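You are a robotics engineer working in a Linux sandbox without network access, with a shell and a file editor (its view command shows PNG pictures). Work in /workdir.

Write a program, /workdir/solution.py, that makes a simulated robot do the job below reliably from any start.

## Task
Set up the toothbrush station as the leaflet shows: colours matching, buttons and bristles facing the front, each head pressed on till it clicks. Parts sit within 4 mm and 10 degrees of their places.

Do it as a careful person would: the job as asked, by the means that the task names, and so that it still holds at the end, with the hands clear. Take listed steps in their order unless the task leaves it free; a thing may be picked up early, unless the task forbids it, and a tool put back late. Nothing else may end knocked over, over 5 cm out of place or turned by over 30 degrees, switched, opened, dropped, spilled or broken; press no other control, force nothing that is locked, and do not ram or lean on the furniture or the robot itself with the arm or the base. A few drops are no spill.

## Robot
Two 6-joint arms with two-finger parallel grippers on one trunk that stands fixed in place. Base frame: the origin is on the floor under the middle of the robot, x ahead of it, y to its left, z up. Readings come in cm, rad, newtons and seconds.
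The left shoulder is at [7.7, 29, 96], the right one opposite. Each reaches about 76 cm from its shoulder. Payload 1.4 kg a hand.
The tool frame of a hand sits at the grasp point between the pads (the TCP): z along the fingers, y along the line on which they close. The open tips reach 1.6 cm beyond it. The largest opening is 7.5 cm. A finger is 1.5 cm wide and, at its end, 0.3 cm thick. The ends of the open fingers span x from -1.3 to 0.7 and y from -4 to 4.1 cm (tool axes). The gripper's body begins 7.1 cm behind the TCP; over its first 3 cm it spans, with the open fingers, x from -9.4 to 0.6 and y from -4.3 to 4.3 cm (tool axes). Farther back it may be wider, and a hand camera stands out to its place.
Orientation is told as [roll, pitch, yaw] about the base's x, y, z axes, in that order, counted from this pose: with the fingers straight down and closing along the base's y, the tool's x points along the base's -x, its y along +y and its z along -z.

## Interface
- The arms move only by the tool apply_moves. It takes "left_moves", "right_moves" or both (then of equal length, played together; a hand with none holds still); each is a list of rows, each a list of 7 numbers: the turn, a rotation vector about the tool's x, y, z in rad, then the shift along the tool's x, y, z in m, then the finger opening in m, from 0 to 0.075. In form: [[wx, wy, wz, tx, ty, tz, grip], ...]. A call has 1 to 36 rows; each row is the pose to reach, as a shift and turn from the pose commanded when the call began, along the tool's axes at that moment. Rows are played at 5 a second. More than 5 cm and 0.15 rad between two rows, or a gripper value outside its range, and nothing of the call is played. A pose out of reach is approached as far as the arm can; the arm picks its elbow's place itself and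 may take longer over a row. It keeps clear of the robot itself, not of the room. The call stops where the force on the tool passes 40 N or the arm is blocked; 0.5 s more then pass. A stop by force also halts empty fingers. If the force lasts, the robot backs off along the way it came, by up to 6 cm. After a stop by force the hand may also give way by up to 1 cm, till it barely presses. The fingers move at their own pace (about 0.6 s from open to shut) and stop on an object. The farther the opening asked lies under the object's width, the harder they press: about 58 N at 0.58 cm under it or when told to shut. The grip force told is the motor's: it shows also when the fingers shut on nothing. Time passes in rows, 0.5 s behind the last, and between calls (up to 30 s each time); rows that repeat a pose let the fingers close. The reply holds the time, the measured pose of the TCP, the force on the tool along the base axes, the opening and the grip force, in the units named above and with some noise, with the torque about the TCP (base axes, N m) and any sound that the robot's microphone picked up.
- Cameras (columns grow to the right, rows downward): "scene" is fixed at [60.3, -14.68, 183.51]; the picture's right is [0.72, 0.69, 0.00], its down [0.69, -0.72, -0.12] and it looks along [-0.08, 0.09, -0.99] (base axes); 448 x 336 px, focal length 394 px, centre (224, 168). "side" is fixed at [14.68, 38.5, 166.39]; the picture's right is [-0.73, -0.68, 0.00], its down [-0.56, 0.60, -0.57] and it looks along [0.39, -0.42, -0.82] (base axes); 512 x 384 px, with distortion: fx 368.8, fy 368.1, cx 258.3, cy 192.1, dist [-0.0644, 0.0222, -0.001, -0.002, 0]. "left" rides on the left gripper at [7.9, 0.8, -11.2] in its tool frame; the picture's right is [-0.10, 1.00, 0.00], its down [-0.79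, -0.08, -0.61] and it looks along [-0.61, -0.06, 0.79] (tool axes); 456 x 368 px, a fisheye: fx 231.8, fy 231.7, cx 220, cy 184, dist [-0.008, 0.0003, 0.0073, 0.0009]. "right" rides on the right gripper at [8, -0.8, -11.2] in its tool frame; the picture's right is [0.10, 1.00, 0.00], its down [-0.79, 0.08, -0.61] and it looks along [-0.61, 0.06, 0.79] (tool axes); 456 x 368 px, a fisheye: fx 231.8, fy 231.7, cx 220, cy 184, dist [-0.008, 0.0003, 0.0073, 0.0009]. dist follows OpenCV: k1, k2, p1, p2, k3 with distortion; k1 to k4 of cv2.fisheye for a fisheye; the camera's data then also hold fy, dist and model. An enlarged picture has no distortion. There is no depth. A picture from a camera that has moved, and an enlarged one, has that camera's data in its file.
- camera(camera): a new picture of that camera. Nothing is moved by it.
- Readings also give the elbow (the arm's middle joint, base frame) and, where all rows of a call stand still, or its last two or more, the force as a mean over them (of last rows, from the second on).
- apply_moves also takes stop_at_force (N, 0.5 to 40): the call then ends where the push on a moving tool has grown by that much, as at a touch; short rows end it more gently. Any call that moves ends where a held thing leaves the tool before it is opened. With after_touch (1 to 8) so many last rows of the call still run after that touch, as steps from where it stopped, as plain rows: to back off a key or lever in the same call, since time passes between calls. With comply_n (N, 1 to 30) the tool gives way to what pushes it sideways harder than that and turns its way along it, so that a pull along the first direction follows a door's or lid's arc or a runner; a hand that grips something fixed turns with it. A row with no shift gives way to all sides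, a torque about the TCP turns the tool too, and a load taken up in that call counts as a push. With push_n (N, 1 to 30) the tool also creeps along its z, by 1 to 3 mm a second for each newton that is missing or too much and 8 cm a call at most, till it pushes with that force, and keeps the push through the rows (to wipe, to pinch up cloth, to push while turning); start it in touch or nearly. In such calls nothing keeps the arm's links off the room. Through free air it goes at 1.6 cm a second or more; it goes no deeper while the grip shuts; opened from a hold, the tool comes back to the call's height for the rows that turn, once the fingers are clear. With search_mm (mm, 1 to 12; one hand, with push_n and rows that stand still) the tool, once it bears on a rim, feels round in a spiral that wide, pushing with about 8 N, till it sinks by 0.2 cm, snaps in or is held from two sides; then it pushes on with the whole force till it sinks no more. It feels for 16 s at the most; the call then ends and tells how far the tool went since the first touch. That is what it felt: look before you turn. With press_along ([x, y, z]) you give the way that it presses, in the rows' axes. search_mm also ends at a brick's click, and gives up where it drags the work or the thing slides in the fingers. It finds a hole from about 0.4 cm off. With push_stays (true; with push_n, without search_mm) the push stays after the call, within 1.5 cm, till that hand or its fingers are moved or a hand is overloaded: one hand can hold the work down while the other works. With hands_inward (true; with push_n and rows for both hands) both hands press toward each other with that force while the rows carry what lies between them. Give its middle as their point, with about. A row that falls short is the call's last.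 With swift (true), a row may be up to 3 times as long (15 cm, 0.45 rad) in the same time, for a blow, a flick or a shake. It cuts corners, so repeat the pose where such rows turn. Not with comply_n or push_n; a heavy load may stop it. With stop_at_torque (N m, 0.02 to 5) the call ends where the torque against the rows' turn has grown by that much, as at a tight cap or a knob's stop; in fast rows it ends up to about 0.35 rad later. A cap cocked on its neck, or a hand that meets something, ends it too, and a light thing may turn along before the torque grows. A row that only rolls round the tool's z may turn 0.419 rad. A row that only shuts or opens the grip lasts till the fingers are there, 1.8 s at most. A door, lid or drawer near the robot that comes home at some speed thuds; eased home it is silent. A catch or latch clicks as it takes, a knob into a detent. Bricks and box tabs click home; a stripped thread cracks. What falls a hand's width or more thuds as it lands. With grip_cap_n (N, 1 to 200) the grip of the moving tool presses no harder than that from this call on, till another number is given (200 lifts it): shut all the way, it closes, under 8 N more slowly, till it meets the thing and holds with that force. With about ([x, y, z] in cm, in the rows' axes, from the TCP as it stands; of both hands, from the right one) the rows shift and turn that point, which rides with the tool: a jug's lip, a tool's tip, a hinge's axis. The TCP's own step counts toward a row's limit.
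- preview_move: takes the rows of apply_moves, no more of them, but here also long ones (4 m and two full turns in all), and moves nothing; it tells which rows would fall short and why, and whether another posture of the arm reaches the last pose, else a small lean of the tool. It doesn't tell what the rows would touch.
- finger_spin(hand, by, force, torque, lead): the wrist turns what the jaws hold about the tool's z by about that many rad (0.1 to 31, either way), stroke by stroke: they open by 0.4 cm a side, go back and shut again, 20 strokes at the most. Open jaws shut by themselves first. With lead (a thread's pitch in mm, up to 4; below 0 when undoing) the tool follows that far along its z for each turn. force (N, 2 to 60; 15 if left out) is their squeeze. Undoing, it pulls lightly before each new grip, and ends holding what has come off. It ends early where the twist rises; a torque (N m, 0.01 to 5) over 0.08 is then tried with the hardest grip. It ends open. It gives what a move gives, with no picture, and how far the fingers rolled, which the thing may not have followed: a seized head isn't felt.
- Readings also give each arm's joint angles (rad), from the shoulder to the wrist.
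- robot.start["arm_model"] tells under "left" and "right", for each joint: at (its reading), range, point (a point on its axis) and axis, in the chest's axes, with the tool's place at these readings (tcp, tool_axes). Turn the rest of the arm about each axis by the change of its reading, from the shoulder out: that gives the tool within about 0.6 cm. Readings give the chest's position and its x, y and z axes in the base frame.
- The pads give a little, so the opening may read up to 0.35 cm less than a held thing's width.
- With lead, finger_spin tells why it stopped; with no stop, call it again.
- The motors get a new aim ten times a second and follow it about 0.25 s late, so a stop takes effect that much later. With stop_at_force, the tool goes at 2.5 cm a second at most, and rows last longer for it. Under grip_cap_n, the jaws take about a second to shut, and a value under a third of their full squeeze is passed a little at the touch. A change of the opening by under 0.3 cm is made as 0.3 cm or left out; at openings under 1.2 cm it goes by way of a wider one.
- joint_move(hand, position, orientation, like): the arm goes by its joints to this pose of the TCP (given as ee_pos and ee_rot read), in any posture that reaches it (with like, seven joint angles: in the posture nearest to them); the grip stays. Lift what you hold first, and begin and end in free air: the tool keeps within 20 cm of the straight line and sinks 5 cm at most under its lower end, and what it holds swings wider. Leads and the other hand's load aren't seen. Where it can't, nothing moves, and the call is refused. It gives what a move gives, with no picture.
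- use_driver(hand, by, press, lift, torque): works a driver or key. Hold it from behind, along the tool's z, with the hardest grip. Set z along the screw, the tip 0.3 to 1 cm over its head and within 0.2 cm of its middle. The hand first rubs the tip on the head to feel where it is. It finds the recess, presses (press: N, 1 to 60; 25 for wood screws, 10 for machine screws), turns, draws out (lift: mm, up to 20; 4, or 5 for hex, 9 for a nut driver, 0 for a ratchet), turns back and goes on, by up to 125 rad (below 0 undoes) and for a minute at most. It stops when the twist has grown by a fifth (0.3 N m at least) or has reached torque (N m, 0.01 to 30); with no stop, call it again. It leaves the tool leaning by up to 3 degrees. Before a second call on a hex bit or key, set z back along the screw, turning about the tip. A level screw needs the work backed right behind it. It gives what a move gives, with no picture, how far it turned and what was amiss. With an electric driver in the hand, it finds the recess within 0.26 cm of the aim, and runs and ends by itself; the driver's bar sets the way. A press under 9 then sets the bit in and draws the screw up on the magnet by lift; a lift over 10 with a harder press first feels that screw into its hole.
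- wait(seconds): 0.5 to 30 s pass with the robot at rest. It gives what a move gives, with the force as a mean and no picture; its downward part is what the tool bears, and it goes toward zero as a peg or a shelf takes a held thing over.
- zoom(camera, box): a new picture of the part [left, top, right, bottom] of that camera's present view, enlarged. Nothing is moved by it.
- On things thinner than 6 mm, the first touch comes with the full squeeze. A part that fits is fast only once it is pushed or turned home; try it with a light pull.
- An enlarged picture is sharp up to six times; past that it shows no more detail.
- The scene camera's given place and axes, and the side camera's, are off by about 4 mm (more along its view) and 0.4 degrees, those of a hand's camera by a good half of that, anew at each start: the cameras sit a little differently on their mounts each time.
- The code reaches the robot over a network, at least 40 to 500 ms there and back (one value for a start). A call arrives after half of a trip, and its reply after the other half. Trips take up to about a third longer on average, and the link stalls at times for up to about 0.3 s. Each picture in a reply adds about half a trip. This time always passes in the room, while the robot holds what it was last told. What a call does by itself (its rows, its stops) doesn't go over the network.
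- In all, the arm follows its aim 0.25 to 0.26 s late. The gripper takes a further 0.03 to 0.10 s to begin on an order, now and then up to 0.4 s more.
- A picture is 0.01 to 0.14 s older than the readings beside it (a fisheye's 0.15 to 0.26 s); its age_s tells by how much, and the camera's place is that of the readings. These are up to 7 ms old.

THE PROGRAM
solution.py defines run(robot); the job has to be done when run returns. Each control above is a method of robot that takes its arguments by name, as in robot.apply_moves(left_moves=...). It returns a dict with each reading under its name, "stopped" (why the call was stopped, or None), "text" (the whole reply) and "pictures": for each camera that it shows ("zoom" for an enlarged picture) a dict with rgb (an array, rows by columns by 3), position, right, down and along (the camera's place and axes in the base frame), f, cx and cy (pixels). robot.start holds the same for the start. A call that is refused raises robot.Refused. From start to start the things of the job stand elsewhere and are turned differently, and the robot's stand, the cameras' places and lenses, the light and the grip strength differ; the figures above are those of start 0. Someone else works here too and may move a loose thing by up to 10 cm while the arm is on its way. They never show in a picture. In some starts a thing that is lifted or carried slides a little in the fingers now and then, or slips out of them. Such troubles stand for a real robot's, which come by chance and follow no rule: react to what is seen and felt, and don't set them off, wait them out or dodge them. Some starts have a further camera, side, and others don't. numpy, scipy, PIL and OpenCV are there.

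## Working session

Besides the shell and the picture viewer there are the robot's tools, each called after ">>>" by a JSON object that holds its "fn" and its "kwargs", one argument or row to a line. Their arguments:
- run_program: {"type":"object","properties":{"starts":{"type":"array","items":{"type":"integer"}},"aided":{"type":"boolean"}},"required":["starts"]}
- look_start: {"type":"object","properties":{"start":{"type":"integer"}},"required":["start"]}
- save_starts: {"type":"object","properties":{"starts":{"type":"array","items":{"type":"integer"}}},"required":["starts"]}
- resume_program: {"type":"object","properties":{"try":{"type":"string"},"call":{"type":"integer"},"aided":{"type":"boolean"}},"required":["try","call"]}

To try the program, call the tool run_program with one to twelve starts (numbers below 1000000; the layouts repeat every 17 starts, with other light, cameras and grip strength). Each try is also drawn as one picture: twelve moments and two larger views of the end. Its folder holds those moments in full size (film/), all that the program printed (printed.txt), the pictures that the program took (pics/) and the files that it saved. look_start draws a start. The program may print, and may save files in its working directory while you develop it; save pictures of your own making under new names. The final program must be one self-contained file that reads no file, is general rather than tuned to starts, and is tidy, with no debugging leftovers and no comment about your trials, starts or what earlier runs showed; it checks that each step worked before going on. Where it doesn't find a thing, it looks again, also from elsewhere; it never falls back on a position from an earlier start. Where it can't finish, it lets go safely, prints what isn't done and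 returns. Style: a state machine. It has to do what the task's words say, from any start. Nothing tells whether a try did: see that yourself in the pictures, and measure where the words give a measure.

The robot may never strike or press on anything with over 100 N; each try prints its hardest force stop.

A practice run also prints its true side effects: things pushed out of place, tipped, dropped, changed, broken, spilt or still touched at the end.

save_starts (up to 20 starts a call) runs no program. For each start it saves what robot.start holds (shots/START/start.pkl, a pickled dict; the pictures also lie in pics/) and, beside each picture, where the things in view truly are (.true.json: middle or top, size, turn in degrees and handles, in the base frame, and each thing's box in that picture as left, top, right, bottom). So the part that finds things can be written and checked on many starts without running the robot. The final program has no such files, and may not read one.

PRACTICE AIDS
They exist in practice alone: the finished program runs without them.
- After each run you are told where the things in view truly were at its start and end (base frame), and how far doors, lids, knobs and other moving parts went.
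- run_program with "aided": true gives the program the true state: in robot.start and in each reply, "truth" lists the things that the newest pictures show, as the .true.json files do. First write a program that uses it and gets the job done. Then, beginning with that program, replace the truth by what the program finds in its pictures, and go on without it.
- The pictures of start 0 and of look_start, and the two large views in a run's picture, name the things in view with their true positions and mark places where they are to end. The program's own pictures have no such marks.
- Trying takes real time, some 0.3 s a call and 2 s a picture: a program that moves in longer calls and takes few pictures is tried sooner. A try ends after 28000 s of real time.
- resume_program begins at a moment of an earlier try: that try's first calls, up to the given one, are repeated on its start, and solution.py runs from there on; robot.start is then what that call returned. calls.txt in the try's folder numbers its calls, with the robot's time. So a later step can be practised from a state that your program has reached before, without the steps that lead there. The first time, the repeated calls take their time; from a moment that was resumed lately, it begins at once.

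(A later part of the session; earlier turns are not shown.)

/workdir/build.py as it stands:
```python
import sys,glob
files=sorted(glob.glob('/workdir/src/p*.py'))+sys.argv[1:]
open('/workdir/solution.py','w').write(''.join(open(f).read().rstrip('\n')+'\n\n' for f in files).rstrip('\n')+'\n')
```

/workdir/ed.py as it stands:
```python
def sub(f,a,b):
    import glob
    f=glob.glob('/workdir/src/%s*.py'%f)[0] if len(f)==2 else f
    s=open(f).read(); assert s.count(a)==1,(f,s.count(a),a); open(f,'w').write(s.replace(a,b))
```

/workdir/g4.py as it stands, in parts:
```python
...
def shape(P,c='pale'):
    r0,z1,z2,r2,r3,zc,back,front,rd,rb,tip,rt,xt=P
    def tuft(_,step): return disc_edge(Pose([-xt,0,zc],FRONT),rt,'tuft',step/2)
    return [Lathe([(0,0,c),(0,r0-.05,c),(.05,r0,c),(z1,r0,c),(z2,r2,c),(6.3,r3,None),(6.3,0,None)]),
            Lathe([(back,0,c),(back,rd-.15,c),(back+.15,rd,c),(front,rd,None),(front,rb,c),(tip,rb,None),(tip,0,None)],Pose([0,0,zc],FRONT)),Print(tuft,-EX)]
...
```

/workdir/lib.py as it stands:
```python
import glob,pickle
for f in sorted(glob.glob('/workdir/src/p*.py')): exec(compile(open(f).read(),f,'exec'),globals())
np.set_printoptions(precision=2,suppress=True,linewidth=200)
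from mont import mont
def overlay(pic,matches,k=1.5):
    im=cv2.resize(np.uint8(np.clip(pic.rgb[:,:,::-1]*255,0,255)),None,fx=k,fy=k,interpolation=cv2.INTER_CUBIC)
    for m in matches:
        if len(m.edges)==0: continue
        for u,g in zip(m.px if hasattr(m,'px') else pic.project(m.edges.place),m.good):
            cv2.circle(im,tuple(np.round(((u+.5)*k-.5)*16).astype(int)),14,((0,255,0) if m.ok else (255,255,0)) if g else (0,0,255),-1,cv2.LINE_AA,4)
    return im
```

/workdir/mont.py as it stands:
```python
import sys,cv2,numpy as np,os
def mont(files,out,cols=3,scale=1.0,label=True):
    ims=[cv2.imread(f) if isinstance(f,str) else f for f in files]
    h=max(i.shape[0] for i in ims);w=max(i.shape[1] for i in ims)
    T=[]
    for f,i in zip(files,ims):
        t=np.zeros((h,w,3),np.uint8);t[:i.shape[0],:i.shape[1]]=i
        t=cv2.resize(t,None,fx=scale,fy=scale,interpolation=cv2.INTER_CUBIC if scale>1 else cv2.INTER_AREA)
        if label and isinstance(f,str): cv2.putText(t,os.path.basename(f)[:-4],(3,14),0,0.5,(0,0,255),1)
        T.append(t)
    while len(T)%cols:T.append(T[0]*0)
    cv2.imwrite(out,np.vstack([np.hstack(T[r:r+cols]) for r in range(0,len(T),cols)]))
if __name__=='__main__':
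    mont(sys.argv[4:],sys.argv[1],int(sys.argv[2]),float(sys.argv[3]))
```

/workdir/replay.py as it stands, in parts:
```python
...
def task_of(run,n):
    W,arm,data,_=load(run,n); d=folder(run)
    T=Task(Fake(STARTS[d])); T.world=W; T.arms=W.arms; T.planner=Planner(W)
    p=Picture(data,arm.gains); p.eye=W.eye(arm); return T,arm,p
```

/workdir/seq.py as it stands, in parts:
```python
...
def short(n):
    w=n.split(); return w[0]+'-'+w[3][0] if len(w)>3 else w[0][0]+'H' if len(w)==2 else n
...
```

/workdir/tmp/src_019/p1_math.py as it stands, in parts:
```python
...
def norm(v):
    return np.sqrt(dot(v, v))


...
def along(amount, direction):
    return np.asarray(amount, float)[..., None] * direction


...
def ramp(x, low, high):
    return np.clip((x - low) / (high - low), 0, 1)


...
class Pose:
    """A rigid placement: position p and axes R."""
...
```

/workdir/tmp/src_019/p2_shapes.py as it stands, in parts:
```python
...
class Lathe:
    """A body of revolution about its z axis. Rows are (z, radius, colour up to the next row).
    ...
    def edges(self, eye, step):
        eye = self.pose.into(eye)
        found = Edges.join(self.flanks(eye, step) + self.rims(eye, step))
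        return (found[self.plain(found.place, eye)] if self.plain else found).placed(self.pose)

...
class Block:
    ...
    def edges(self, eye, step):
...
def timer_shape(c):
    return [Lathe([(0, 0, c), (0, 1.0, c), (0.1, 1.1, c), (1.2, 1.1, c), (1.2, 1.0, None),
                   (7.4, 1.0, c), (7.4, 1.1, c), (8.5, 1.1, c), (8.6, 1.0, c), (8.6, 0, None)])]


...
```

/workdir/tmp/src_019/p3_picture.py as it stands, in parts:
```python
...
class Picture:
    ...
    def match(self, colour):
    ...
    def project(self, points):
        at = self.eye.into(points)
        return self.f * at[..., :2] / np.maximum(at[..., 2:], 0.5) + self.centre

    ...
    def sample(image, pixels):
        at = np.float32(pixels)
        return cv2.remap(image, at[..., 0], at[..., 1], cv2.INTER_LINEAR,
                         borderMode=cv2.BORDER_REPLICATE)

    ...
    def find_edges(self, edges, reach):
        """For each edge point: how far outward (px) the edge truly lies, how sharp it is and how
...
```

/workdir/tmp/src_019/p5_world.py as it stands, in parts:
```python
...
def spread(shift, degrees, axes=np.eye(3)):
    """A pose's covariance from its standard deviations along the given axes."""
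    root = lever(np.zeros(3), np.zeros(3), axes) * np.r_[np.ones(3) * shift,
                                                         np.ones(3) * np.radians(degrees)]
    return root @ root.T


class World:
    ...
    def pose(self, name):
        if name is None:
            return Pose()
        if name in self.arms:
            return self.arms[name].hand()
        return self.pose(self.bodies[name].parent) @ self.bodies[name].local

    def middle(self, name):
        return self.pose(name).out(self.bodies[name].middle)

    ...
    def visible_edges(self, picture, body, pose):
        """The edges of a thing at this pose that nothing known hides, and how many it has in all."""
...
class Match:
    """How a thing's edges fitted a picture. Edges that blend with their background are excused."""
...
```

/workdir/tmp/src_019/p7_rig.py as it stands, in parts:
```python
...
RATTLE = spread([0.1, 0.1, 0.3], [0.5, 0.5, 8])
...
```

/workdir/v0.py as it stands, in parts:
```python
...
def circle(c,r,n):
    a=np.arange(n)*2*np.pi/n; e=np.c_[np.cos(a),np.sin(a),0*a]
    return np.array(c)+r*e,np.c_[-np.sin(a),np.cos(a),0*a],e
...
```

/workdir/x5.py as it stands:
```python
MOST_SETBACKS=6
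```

View /workdir/tmp/m.png

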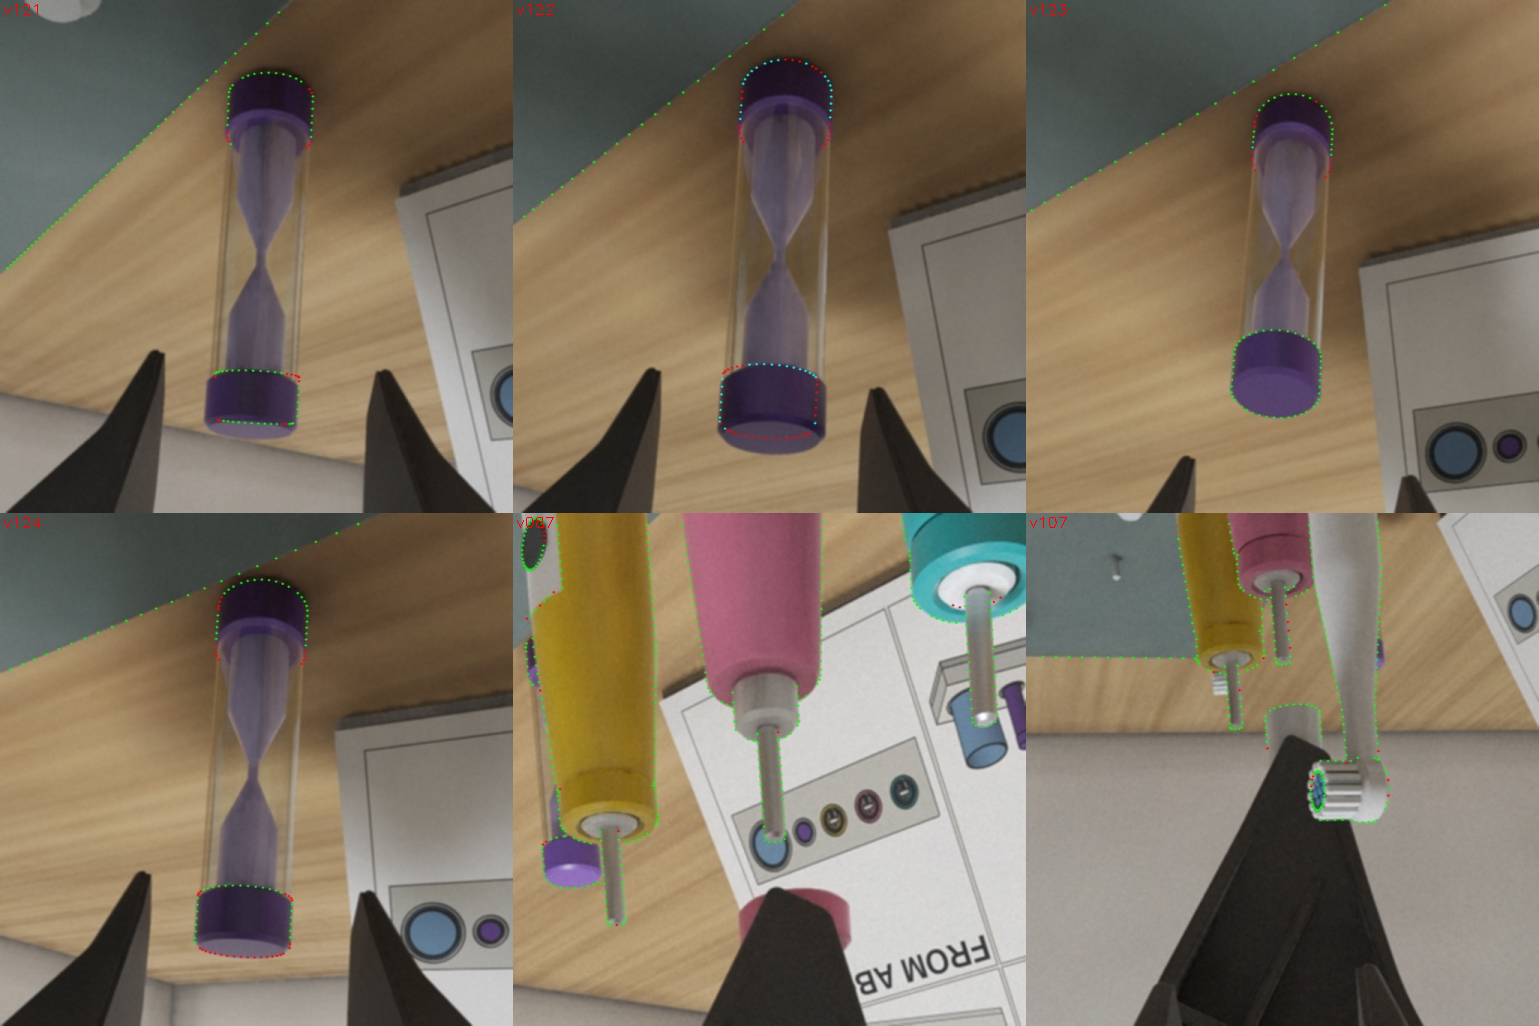

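```bash
cd /workdir && python3 - <<'EOF'
from ed import sub
sub('lib.py','from mont import mont','''from mont import mont
_mi=Match.__init__
def _m_init(s,middle=None,information=None,pull=None,edges=(),good=(),blended=(),whole=1,surprise=0.0):
    _mi(s,middle,information,pull,edges,good,blended,whole,surprise); k=np.logical_or(good,np.logical_not(blended))
    s.edges,s.good,s.surprise=(edges[k],good[k],surprise) if len(edges) else ((),(),0)
Match.__init__=_m_init''')
EOF
cat > z1.py <<'EOF'
# z1.py run name pics...: big crops of a body with model edges after a re-measure
from seq import *
run=sys.argv[1]; ims=[]
for n in map(int,sys.argv[3:]):
    T,arm,p=task_of(run,n); W=T.world; name=[k for k in W.bodies if short(k)==sys.argv[2]][0]; b=W.bodies[name]
    m=W.match(p,b,W.pose(name),spread(0.15,1.5))
    if m.middle is None: continue
    e,_=W.visible_edges(p,b,m.middle@Pose(-b.middle)); off,sharp,fits,bl,rate=p.find_edges(e,4)
    px=p.project(e.place); lo=np.maximum(px.min(0)-12,0).astype(int); hi=np.minimum(px.max(0)+12,p.size).astype(int); k=750/max(hi-lo)
    im=cv2.resize(np.uint8(np.clip(p.rgb[lo[1]:hi[1],lo[0]:hi[0],::-1]**.7*255,0,255)),None,fx=k,fy=k,interpolation=cv2.INTER_CUBIC)
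    for u,o,s,f,x in zip(px,off,sharp,fits,bl): cv2.circle(im,tuple(np.round(((u-lo+.5)*k-.5)*16).astype(int)),26,(255,0,0) if x else (0,255,0) if s*f>.3 and abs(o)<1.3 else (0,255,255) if abs(o)<1.3 else (0,0,255),-1,cv2.LINE_AA,4)
    print(n,'%.2f %d'%(m.quality,m.count)); ims.append(cv2.copyMakeBorder(im,0,760-im.shape[0],0,max(380-im.shape[1],0),cv2.BORDER_CONSTANT))
w=max(i.shape[1] for i in ims); mont([cv2.copyMakeBorder(i,0,0,0,w-i.shape[1],cv2.BORDER_CONSTANT) for i in ims],'tmp/m.png',max(1,1600//w))
EOF
python3 z1.py 19 timer 121 124 125 123 131 132 151 36
```

```text
121 0.62 87
124 0.56 93
125 0.65 92
123 0.80 75
131 0.92 62
132 0.88 60
151 1.00 42
36 0.74 72
```

View /workdir/tmp/m.png

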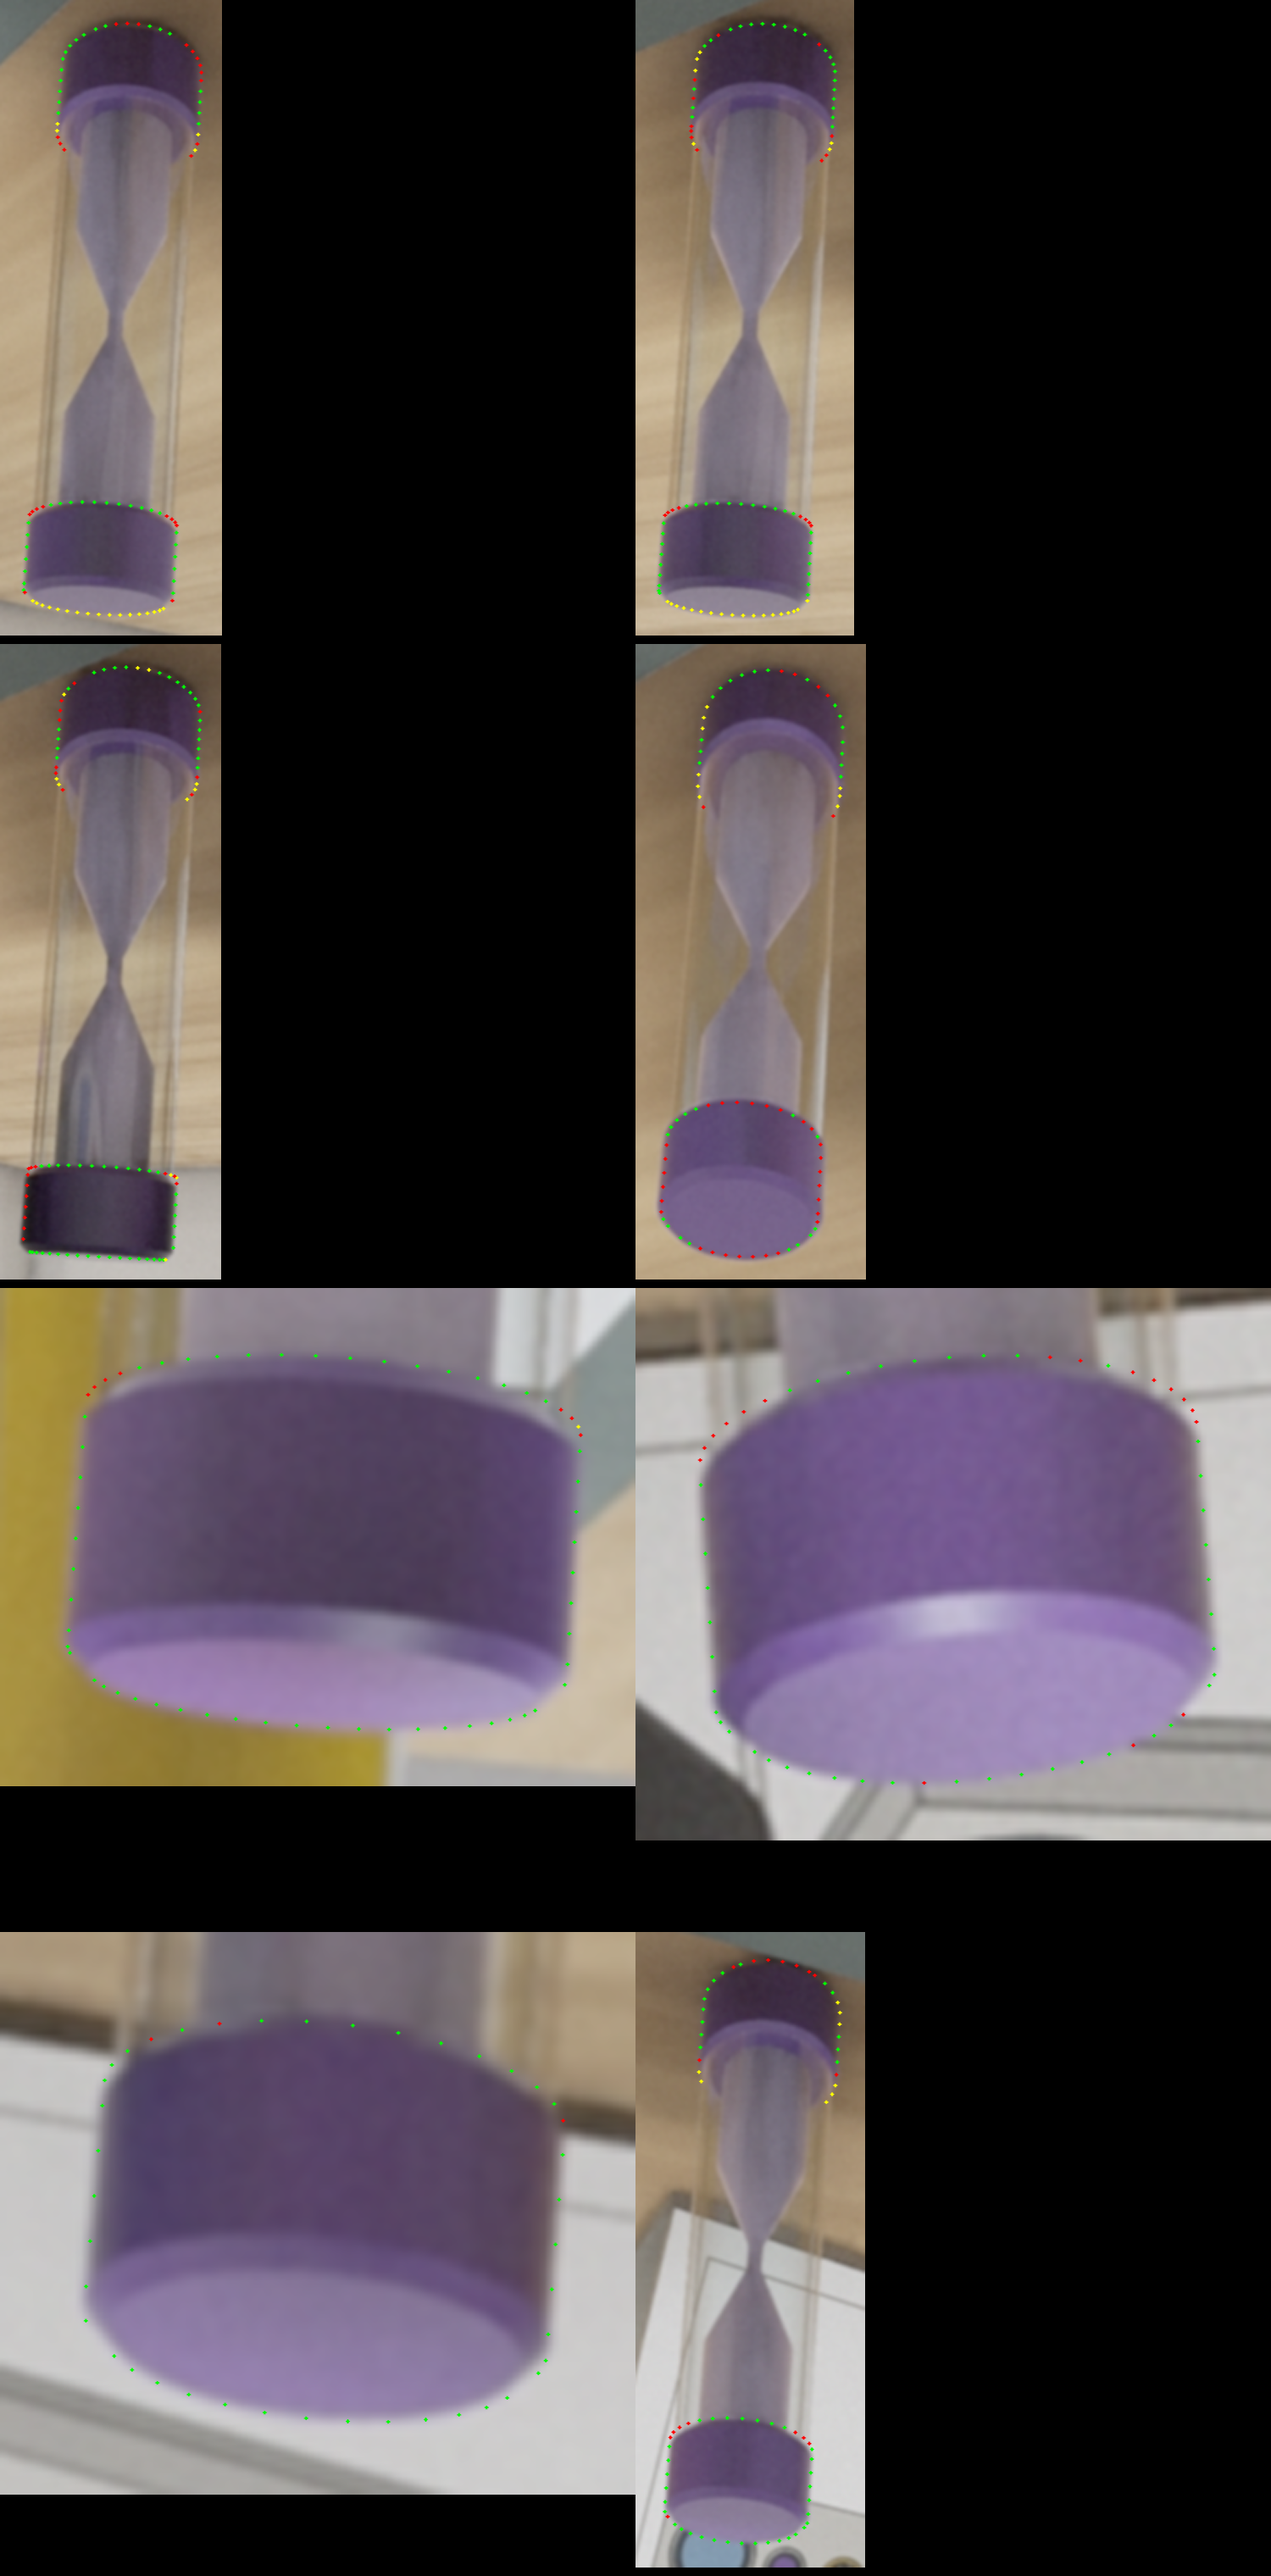

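```bash
cd /workdir && python3 - <<'EOF'
from ed import sub
sub('p2','''    return [Lathe([(0, 0, c), (0, 1.0, c), (0.1, 1.1, c), (1.2, 1.1, c), (1.2, 1.0, None),
                   (7.4, 1.0, c), (7.4, 1.1, c), (8.5, 1.1, c), (8.6, 1.0, c), (8.6, 0, None)])]''',
'''    return [Lathe([(0, 0, "any"), (0, 0.98, c), (0.12, 1.1, c), (1.08, 1.1, c), (1.2, 1.0, None), (7.4, 1.0, c),
                   (7.52, 1.1, c), (8.48, 1.1, c), (8.6, 0.98, "any"), (8.6, 0, None)])]''')
sub('z1.py','k=750/max(hi-lo)','k=500/max(hi-lo)')
sub('z1.py','0,760-im.shape[0],0,max(380-im.shape[1],0)','0,505-im.shape[0],0,max(250-im.shape[1],0)')
EOF
python3 z1.py 19 timer 121 124 125 123 131 132 151 36; python3 z1.py 19 beaker 133 134 136 137 139 141
```

```text
121 0.89 71
124 0.79 72
125 0.75 67
123 0.61 62
131 1.00 40
132 1.00 38
151 0.97 30
36 0.82 55
133 0.74 275
134 0.79 257
136 0.67 185
137 0.81 112
139 0.69 115
141 0.86 108
```

View /workdir/tmp/m.png

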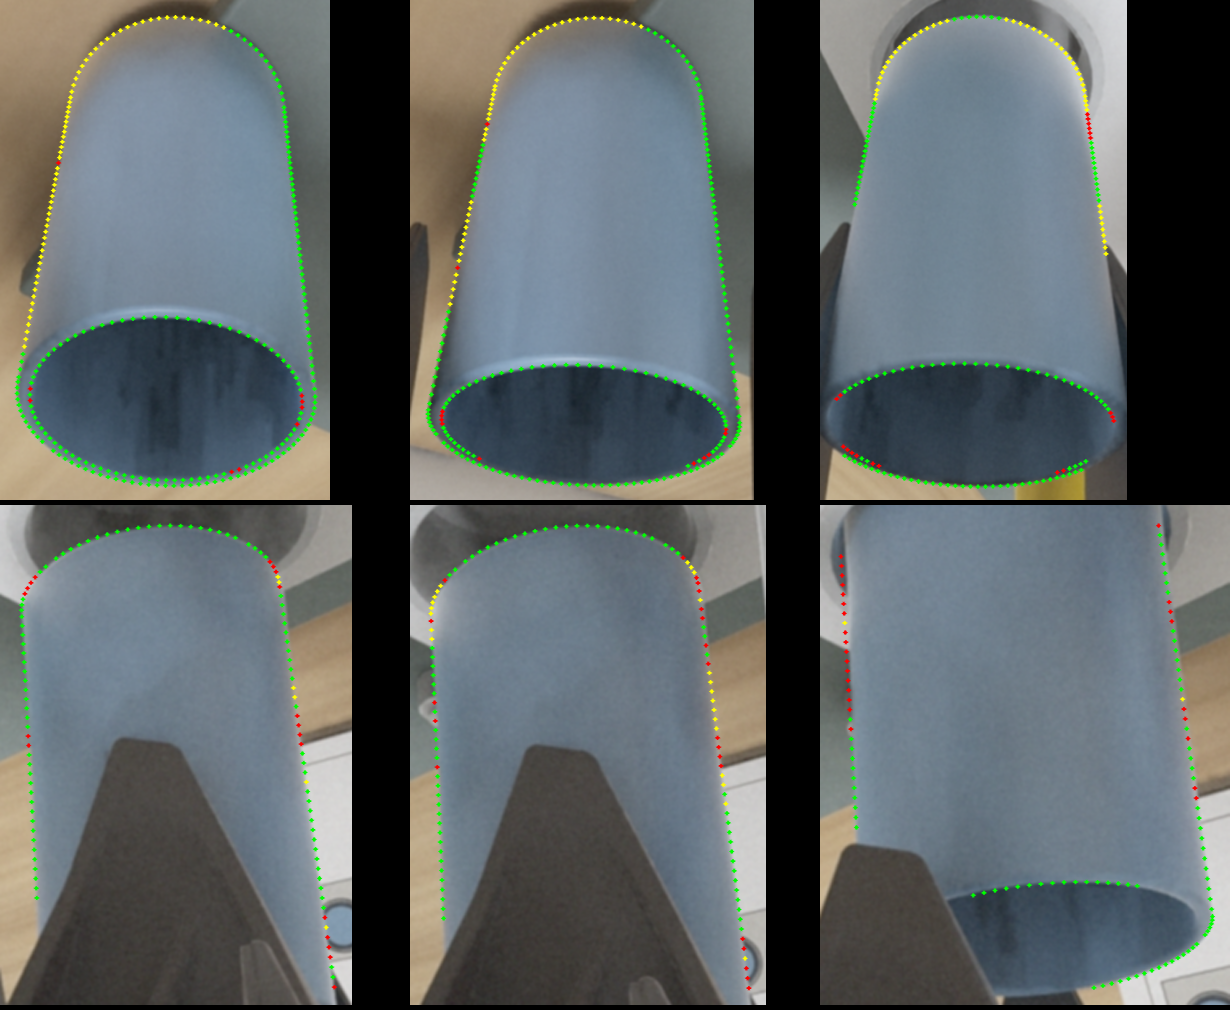

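```bash
cd /workdir && python3 - <<'EOF'
from ed import sub
sub('p3','''        fits = ramp(inside - outside, 0, 0.4)
''','''        glossy = edges.colour == "blue"
        if glossy.any():
            deep = self.sample(self.match("blue"), (at - along(0.9 * norm(rate), normal))[glossy, None])
            inside[glossy] = np.maximum(inside[glossy], 0.7 * deep)
        fits = ramp(inside - outside, 0, 0.4)
''')
sub('p7','''# How far a thing may be from where it is thought to be: in the fingers, on the table, on its seat.
SLIP = spread([0.5, 0.03, 0.5], [2, 8, 2])
SHIFT = spread(0.5, 7)
''','''# How far a thing may be from where it is thought to be: in the fingers, where it is only guessed,
# where it was seen to rest, and on its seat.
SLIP = spread([0.5, 0.03, 0.5], [2, 8, 2])
GUESS = spread(0.5, 7)
SLIDE = spread([0.5, 0.5, 0.05], [0.7, 0.7, 7])
''')
sub('p7','''            jump = SHIFT if body.loose else SLIP if body.parent in self.arms else RATTLE
            matches[body.name] = world.measure(picture, arm, body.name, jump if seek and body.name in names else None)
''','''            jump = self.freedom(body) if seek and body.name in names else None
            matches[body.name] = world.measure(picture, arm, body.name, jump)
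''')
sub('p7','''    def measure(self, arm, picture, names, seek=True):''','''    def freedom(self, body):
        if not body.loose:
            return SLIP if body.parent in self.arms else RATTLE
        return SLIDE + spread(0, [0, 0, 7], body.local.R) if body.sure else GUESS

    def measure(self, arm, picture, names, seek=True):''')
sub('pa','height < job.mouth - 0.6','height < job.mouth - 0.4')
EOF
python3 z1.py 19 beaker 133 134 136 137 139 141; python3 build.py dev.py x5.py
```

```text
133 0.99 275
134 0.98 257
136 0.95 184
137 0.91 111
139 0.95 115
141 0.94 105
```

>>> {"fn": "run_program", "kwargs": {
  "starts": [1,11,8,6],
  "aided": true
}}

```text
start 1: the program ran to its end; ended at 635 s after 309 calls; force stops 0; side effects: none; picture: runs/020_start1/film.png
truly, at the start (base frame, cm): toothbrush handle middle [48.0, 36.4, 77.0], turned -90.0 degrees; name ring middle [42.0, -9.5, 76.5], turned -90.0 degrees; toothbrush handle middle [48.0, 30.2, 77.0], turned -90.0 degrees; name ring middle [54.0, -9.5, 76.5], turned -90.0 degrees; toothbrush handle middle [48.0, 42.6, 77.0], turned -90.0 degrees; name ring middle [48.0, -9.5, 76.5], turned -90.0 degrees; sand timer middle [35.4, -26.5, 78.3], turned 125.0 degrees; rinsing beaker middle [65.9, -30.4, 76.7], turned 87.0 degrees; brush head middle [53.8, -16.0, 78.9], turned -80.0 degrees; brush head middle [47.8, -16.0, 78.9], turned -98.0 degrees; brush head middle [41.8, -16.0, 78.9], turned -86.0 degrees; toothbrush station middle [47.0, 9.0, 76.7], turned -90.0 degrees; toothbrush board middle [48.0, 9.0, 75.4], turned -90.0 degrees
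truly, at the end (base frame, cm): toothbrush handle middle [47.7, 19.5, 84.3], turned -90.0 degrees; name ring middle [42.0, -9.5, 76.5], turned -90.0 degrees; toothbrush handle middle [47.7, 14.3, 84.3], turned -90.0 degrees; name ring middle [54.0, -9.5, 76.5], turned -90.0 degrees; toothbrush handle middle [45.8, 36.0, 76.5], turned 1.0 degrees; name ring middle [48.0, -9.5, 76.5], turned -90.0 degrees; sand timer middle [35.4, -26.5, 78.3], turned 125.0 degrees; rinsing beaker middle [65.9, -30.4, 76.7], turned 87.0 degrees; brush head middle [53.8, -16.0, 78.9], turned -80.0 degrees; brush head middle [47.8, -16.0, 78.9], turned -98.0 degrees; brush head middle [41.8, -16.0, 78.9], turned -86.0 degrees
Setback: stopped in row 7 (left hand): the held thing left the tool; the commanded pose is now the measured one
Setback: the right arm did not get where it was sent
Setback: the right arm did not get where it was sent
Setback: stopped in row 19 (left hand): the held thing left the tool; the commanded pose is now the measured one
Setback: the right arm did not get where it was sent
Setback: stopped in row 9 (left hand): the held thing left the tool; the commanded pose is now the measured one
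Not done: yellow handle, ring for the teal handle, ring for the pink handle, ring for the yellow handle, head for the teal handle, head for the pink handle, head for the yellow handle, timer, beaker

start 11: the program ran to its end; ended at 31 s after 20 calls; force stops 0; side effects: none; picture: runs/020_start11/film.png
truly, at the start (base frame, cm): toothbrush handle middle [53.0, 41.4, 77.0], turned -90.0 degrees; name ring middle [47.0, -4.5, 76.5], turned -90.0 degrees; toothbrush handle middle [53.0, 35.2, 77.0], turned -90.0 degrees; name ring middle [59.0, -4.5, 76.5], turned -90.0 degrees; toothbrush handle middle [53.0, 47.6, 77.0], turned -90.0 degrees; name ring middle [53.0, -4.5, 76.5], turned -90.0 degrees; sand timer middle [38.7, -8.3, 75.1], turned -90.0 degrees; rinsing beaker middle [51.4, -16.6, 79.6], turned -103.0 degrees; brush head middle [58.8, -11.0, 78.9], turned -80.0 degrees; brush head middle [52.8, -11.0, 78.9], turned -98.0 degrees; brush head middle [46.8, -11.0, 78.9], turned -86.0 degrees; toothbrush station middle [52.0, 14.0, 76.7], turned -90.0 degrees; toothbrush board middle [53.0, 14.0, 75.4], turned -90.0 degrees
truly, at the end (base frame, cm): toothbrush handle middle [53.0, 41.4, 77.0], turned -90.0 degrees; name ring middle [47.0, -4.5, 76.5], turned -90.0 degrees; toothbrush handle middle [53.0, 35.2, 77.0], turned -90.0 degrees; name ring middle [59.0, -4.5, 76.5], turned -90.0 degrees; toothbrush handle middle [53.0, 47.6, 77.0], turned -90.0 degrees; name ring middle [53.0, -4.5, 76.5], turned -90.0 degrees; sand timer middle [38.7, -8.3, 75.1], turned -90.0 degrees; rinsing beaker middle [51.4, -16.6, 79.6], turned -103.0 degrees; brush head middle [58.8, -11.0, 78.9], turned -80.0 degrees; brush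 head middle [52.8, -11.0, 78.9], turned -98.0 degrees; brush head middle [46.8, -11.0, 78.9], turned -86.0 degrees; toothbrush station middle [52.0, 14.0, 76.7], turned -90.0 degrees
Setback: stopped in row 15 (right hand): the arm was blocked (forearm on something outside); the commanded pose is now the measured one
Setback: stopped in row 5 (right hand): the arm was blocked (forearm on something outside); the commanded pose is now the measured one
Setback: stopped in row 5 (right hand): the arm was blocked (forearm on something outside); the commanded pose is now the measured one
Setback: stopped in row 6 (right hand): the arm was blocked (hand on something outside); the commanded pose is now the measured one
Setback: stopped in row 4 (right hand): the arm was blocked (forearm on something outside); the commanded pose is now the measured one
Setback: stopped in row 5 (right hand): the arm was blocked (forearm on something outside); the commanded pose is now the measured one
Setback: stopped in row 5 (right hand): the arm was blocked (forearm on something outside); the commanded pose is now the measured one
Setback: stopped in row 5 (right hand): the arm was blocked (forearm on something outside); the commanded pose is now the measured one
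Setback: stopped in row 4 (right hand): the arm was blocked (forearm on something outside); the commanded pose is now the measured one
Not done: everything

start 8: the program ran to its end; ended at 1212 s after 654 calls; force stops 0; side effects: none; picture: runs/020_start8/film.png
truly, at the start (base frame, cm): toothbrush handle middle [58.0, 26.4, 77.0], turned -90.0 degrees; name ring middle [52.0, -19.5, 76.5], turned -90.0 degrees; toothbrush handle middle [58.0, 20.2, 77.0], turned -90.0 degrees; name ring middle [64.0, -19.5, 76.5], turned -90.0 degrees; toothbrush handle middle [58.0, 32.6, 77.0], turned -90.0 degrees; name ring middle [58.0, -19.5, 76.5], turned -90.0 degrees; sand timer middle [44.5, -29.0, 78.3], turned 19.0 degrees; rinsing beaker middle [65.6, -34.2, 79.6], turned 5.0 degrees; brush head middle [63.8, -26.0, 78.9], turned -80.0 degrees; brush head middle [57.8, -26.0, 78.9], turned -98.0 degrees; brush head middle [51.8, -26.0, 78.9], turned -86.0 degrees; toothbrush station middle [57.0, -1.0, 76.7], turned -90.0 degrees; toothbrush board middle [58.0, -1.0, 75.4], turned -90.0 degrees
truly, at the end (base frame, cm): toothbrush handle middle [57.5, 9.4, 84.3], turned -90.0 degrees; name ring middle [57.6, 9.4, 90.1], turned -88.0 degrees; toothbrush handle middle [57.6, 4.3, 84.3], turned -90.0 degrees; name ring middle [57.6, 4.3, 90.1], turned -68.0 degrees; toothbrush handle middle [57.7, -0.9, 84.3], turned -88.0 degrees; name ring middle [57.7, -0.9, 90.1], turned -56.0 degrees; sand timer middle [57.7, -5.5, 80.5], turned 32.0 degrees; rinsing beaker middle [57.6, -10.9, 80.6], turned 144.0 degrees; brush head middle [57.5, -0.9, 94.2], turned -84.0 degrees; brush head middle [57.4, 4.4, 94.2], turned -97.0 degrees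; brush head middle [57.3, 9.4, 94.2], turned -87.0 degrees; bathroom door middle [10.0, 66.9, 99.9], turned to 0.0 degrees (shut 0.0, open 100.0)
truly, parts that move: bathroom door turns from 0 (shut) to 100 (open) degrees: 0 at the start, 0 to 0 on the way, 0 at the end
The station is set up.

start 6: the program ran to its end; ended at 1186 s after 657 calls; force stops 0; side effects: none; picture: runs/020_start6/film.png
truly, at the start (base frame, cm): toothbrush handle middle [43.0, 36.4, 77.0], turned -90.0 degrees; name ring middle [37.0, -9.5, 76.5], turned -90.0 degrees; toothbrush handle middle [43.0, 30.2, 77.0], turned -90.0 degrees; name ring middle [49.0, -9.5, 76.5], turned -90.0 degrees; toothbrush handle middle [43.0, 42.6, 77.0], turned -90.0 degrees; name ring middle [43.0, -9.5, 76.5], turned -90.0 degrees; sand timer middle [41.5, -24.4, 79.5], turned -146.0 degrees; rinsing beaker middle [59.9, -13.0, 78.4], turned -173.0 degrees; brush head middle [48.8, -16.0, 78.9], turned -80.0 degrees; brush head middle [42.8, -16.0, 78.9], turned -98.0 degrees; brush head middle [36.8, -16.0, 78.9], turned -86.0 degrees; toothbrush station middle [42.0, 9.0, 76.7], turned -90.0 degrees; toothbrush board middle [43.0, 9.0, 75.4], turned -90.0 degrees
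truly, at the end (base frame, cm): toothbrush handle middle [42.7, 19.4, 84.3], turned -92.0 degrees; name ring middle [42.7, 19.4, 90.1], turned -95.0 degrees; toothbrush handle middle [42.7, 14.3, 84.3], turned -90.0 degrees; name ring middle [42.7, 14.3, 90.1], turned -44.0 degrees; toothbrush handle middle [42.7, 9.1, 84.3], turned -91.0 degrees; name ring middle [42.7, 9.1, 90.1], turned 31.0 degrees; sand timer middle [42.7, 4.5, 80.5], turned -114.0 degrees; rinsing beaker middle [42.6, -1.1, 80.6], turned -154.0 degrees; brush head middle [42.4, 9.1, 94.2], turned -91.0 degrees; brush head middle [42.5, 14.3, 94.2], turned -94.0 degrees; brush head middle [42.5, 19.4, 94.2], turned -90.0 degrees
Setback: the fingers did not shut on the pink handle
The station is set up.
```

View /workdir/runs/020_start11/film.png

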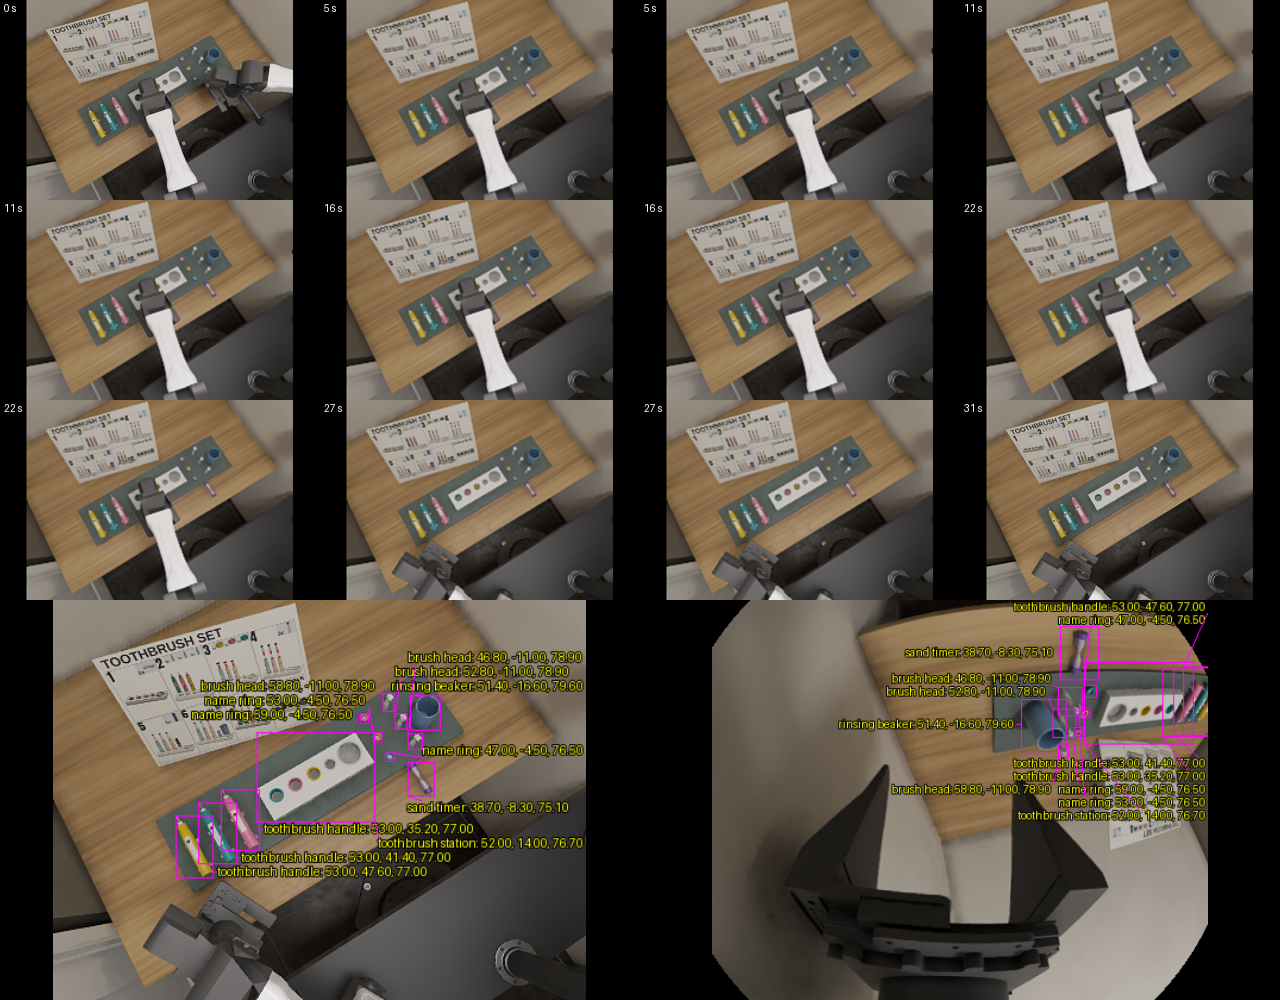

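```bash
cd /workdir; cut -c1-230 runs/020_start11/log.txt | head -50; cat > lg.sh <<'EOF'
#!/bin/bash
# lg.sh folder : short log
grep -v "^  #\|^      off" $1/log.txt | sed -E 's/ [a-zA-Z-]+:[0-9.]+\/[0-9]+\/[0-9]+//g' | cut -c1-${2:-190}
EOF
chmod +x lg.sh
```

```text
== SURVEY #0  cpu1 real0
  #1 t4 r n15 d39.24 g7.50  [ 30.93 -36.17 104.92] F [1.1 5.6 1.2] op 7.46 0.0 STOP stopped in row 15 (right hand): the arm was blocked (forearm on something o {'the right forearm leant on something, up to 33 N': '', 'stops so far
!!!! SETBACK stopped in row 15 (right hand): the arm was blocked (forearm on something outside); the commanded pose is now the measured one
== RECOVER #1  cpu1 real1
  #2 t5 l n4 d0.00 g7.50  [32.72 22.43 97.86] F [-0.5  0.6 -0.7] op 7.5 0.0  {'the right forearm leant on something, up to 12 N': '', 'stops so far': 1} 
  #3 t6 r n4 d0.00 g7.50  [ 30.92 -36.12 104.93] F [ 1.4  4.7 -1. ] op 7.48 0.0  {'the right forearm leant on something, up to 12 N': '', 'stops so far': 1} 
== SURVEY #3  cpu1 real2
  #4 t8 r n5 d6.62 g7.50  [ 30.4  -36.65 105.  ] F [ 6.7 14.1  2. ] op 7.4 0.0 STOP stopped in row 5 (right hand): the arm was blocked (forearm on something ou {'the right forearm leant on something, up to 51 N': '', 'hardest pres
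!!!! SETBACK stopped in row 5 (right hand): the arm was blocked (forearm on something outside); the commanded pose is now the measured one
== RECOVER #4  cpu1 real3
  #5 t9 l n4 d0.00 g7.50  [32.73 22.43 97.85] F [-0.1  0.4  0.4] op 7.5 0.1  {'the right forearm leant on something, up to 26 N': '', 'hardest press of base, trunk or arm so far': '45 N', 'stops so far': 2} 
  #6 t10 r n4 d0.00 g7.50  [ 30.57 -36.17 105.  ] F [2.2 5.4 0.9] op 7.48 0.1  {'the right forearm leant on something, up to 14 N': '', 'hardest press of base, trunk or arm so far': '45 N', 'stops so far': 2} 
== SURVEY #6  cpu1 real4
  #7 t12 r n5 d5.99 g7.50  [ 30.49 -36.37 104.95] F [2.  7.5 1.7] op 7.47 0.0 STOP stopped in row 5 (right hand): the arm was blocked (forearm on something ou {'the right forearm leant on something, up to 43 N': '', 'hardest press
!!!! SETBACK stopped in row 5 (right hand): the arm was blocked (forearm on something outside); the commanded pose is now the measured one
== RECOVER #7  cpu1 real4
  #8 t13 l n4 d0.00 g7.50  [32.73 22.42 97.86] F [-0.4  0.1  0.3] op 7.5 0.0  {'the right forearm leant on something, up to 17 N': '', 'hardest press of base, trunk or arm so far': '45 N', 'stops so far': 3} 
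  #9 t15 r n4 d0.00 g7.50  [ 30.57 -36.08 104.93] F [1.5 2.6 0. ] op 7.48 0.0  {'the right forearm leant on something, up to 8 N': '', 'hardest press of base, trunk or arm so far': '45 N', 'stops so far': 3} 
== SURVEY #9  cpu1 real5
  #10 t16 r n6 d6.24 g7.50  [ 30.27 -36.4  104.96] F [3.2 7.7 1.1] op 7.47 0.2 STOP stopped in row 6 (right hand): the arm was blocked (hand on something outsi {'the right forearm leant on something, up to 38 N': '', 'hardest pres
!!!! SETBACK stopped in row 6 (right hand): the arm was blocked (hand on something outside); the commanded pose is now the measured one
== RECOVER #10  cpu1 real5
  #11 t18 l n4 d0.00 g7.50  [32.74 22.41 97.86] F [-0.7  0.5 -0.3] op 7.5 0.1  {'the right forearm leant on something, up to 17 N': '', 'hardest press of base, trunk or arm so far': '45 N', 'stops so far': 4} 
  #12 t19 r n4 d0.00 g7.50  [ 30.34 -36.29 104.97] F [ 2.6  4.6 -0.3] op 7.48 0.0  {'the right forearm leant on something, up to 17 N': '', 'hardest press of base, trunk or arm so far': '45 N', 'stops so far': 4} 
== SURVEY #12  cpu1 real6
  #13 t20 r n5 d6.18 g7.50  [ 30.14 -36.55 104.99] F [2.5 9.1 2.5] op 7.46 0.0 STOP stopped in row 4 (right hand): the arm was blocked (forearm on something ou {'the right forearm leant on something, up to 46 N': '', 'hardest pres
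!!!! SETBACK stopped in row 4 (right hand): the arm was blocked (forearm on something outside); the commanded pose is now the measured one
== RECOVER #13  cpu1 real7
  #14 t22 l n4 d0.00 g7.50  [32.75 22.39 97.86] F [-0.9  0.7  0.5] op 7.5 0.0  {'the right forearm leant on something, up to 19 N': '', 'hardest press of base, trunk or arm so far': '45 N', 'stops so far': 5} 
  #15 t23 r n4 d0.00 g7.50  [ 30.23 -36.24 105.  ] F [2.7 5.1 0. ] op 7.48 0.0  {'the right forearm leant on something, up to 15 N': '', 'hardest press of base, trunk or arm so far': '45 N', 'stops so far': 5} 
== SURVEY #15  cpu1 real7
  #16 t25 r n5 d5.99 g7.50  [ 29.9  -36.99 104.99] F [ 8.6 21.6  2.3] op 7.36 0.1 STOP stopped in row 5 (right hand): the arm was blocked (forearm on something ou {'the right forearm leant on something, up to 47 N': '', 'hardest p
!!!! SETBACK stopped in row 5 (right hand): the arm was blocked (forearm on something outside); the commanded pose is now the measured one
== FINISH #16  cpu1 real8
  #17 t27 l n9 d21.41 g7.50  [ 28.18  41.84 105.13] F [ 0.3  0.8 -0.8] op 7.5 0.0  {'the right forearm leant on something, up to 30 N': '', 'hardest press of base, trunk or arm so far': '46 N', 'stops so far': 6} 
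  #18 t28 r n5 d5.50 g7.50  [ 30.02 -36.4  104.98] F [2.8 6.4 0.5] op 7.47 0.1 STOP stopped in row 5 (right hand): the arm was blocked (forearm on something ou {'the right forearm leant on something, up to 43 N': '', 'hardest pres
!!!! SETBACK stopped in row 5 (right hand): the arm was blocked (forearm on something outside); the commanded pose is now the measured one
== FINISH #18  cpu1 real9
  #19 t30 r n5 d6.10 g7.50  [ 29.87 -36.39 105.02] F [3.3 5.1 0.8] op 7.47 0.1 STOP stopped in row 5 (right hand): the arm was blocked (forearm on something ou {'the right forearm leant on something, up to 45 N': '', 'hardest pres
!!!! SETBACK stopped in row 5 (right hand): the arm was blocked (forearm on something outside); the commanded pose is now the measured one
== FINISH #19  cpu1 real10
  #20 t31 r n5 d6.06 g7.50  [ 29.63 -36.87 105.03] F [ 5.7 20.6  2.9] op 7.36 0.1 STOP stopped in row 4 (right hand): the arm was blocked (forearm on something ou {'the right forearm leant on something, up to 47 N': '', 'hardest p
!!!! SETBACK stopped in row 4 (right hand): the arm was blocked (forearm on something outside); the commanded pose is now the measured one
real 10.221048355102539 cpu 0.817577337
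```

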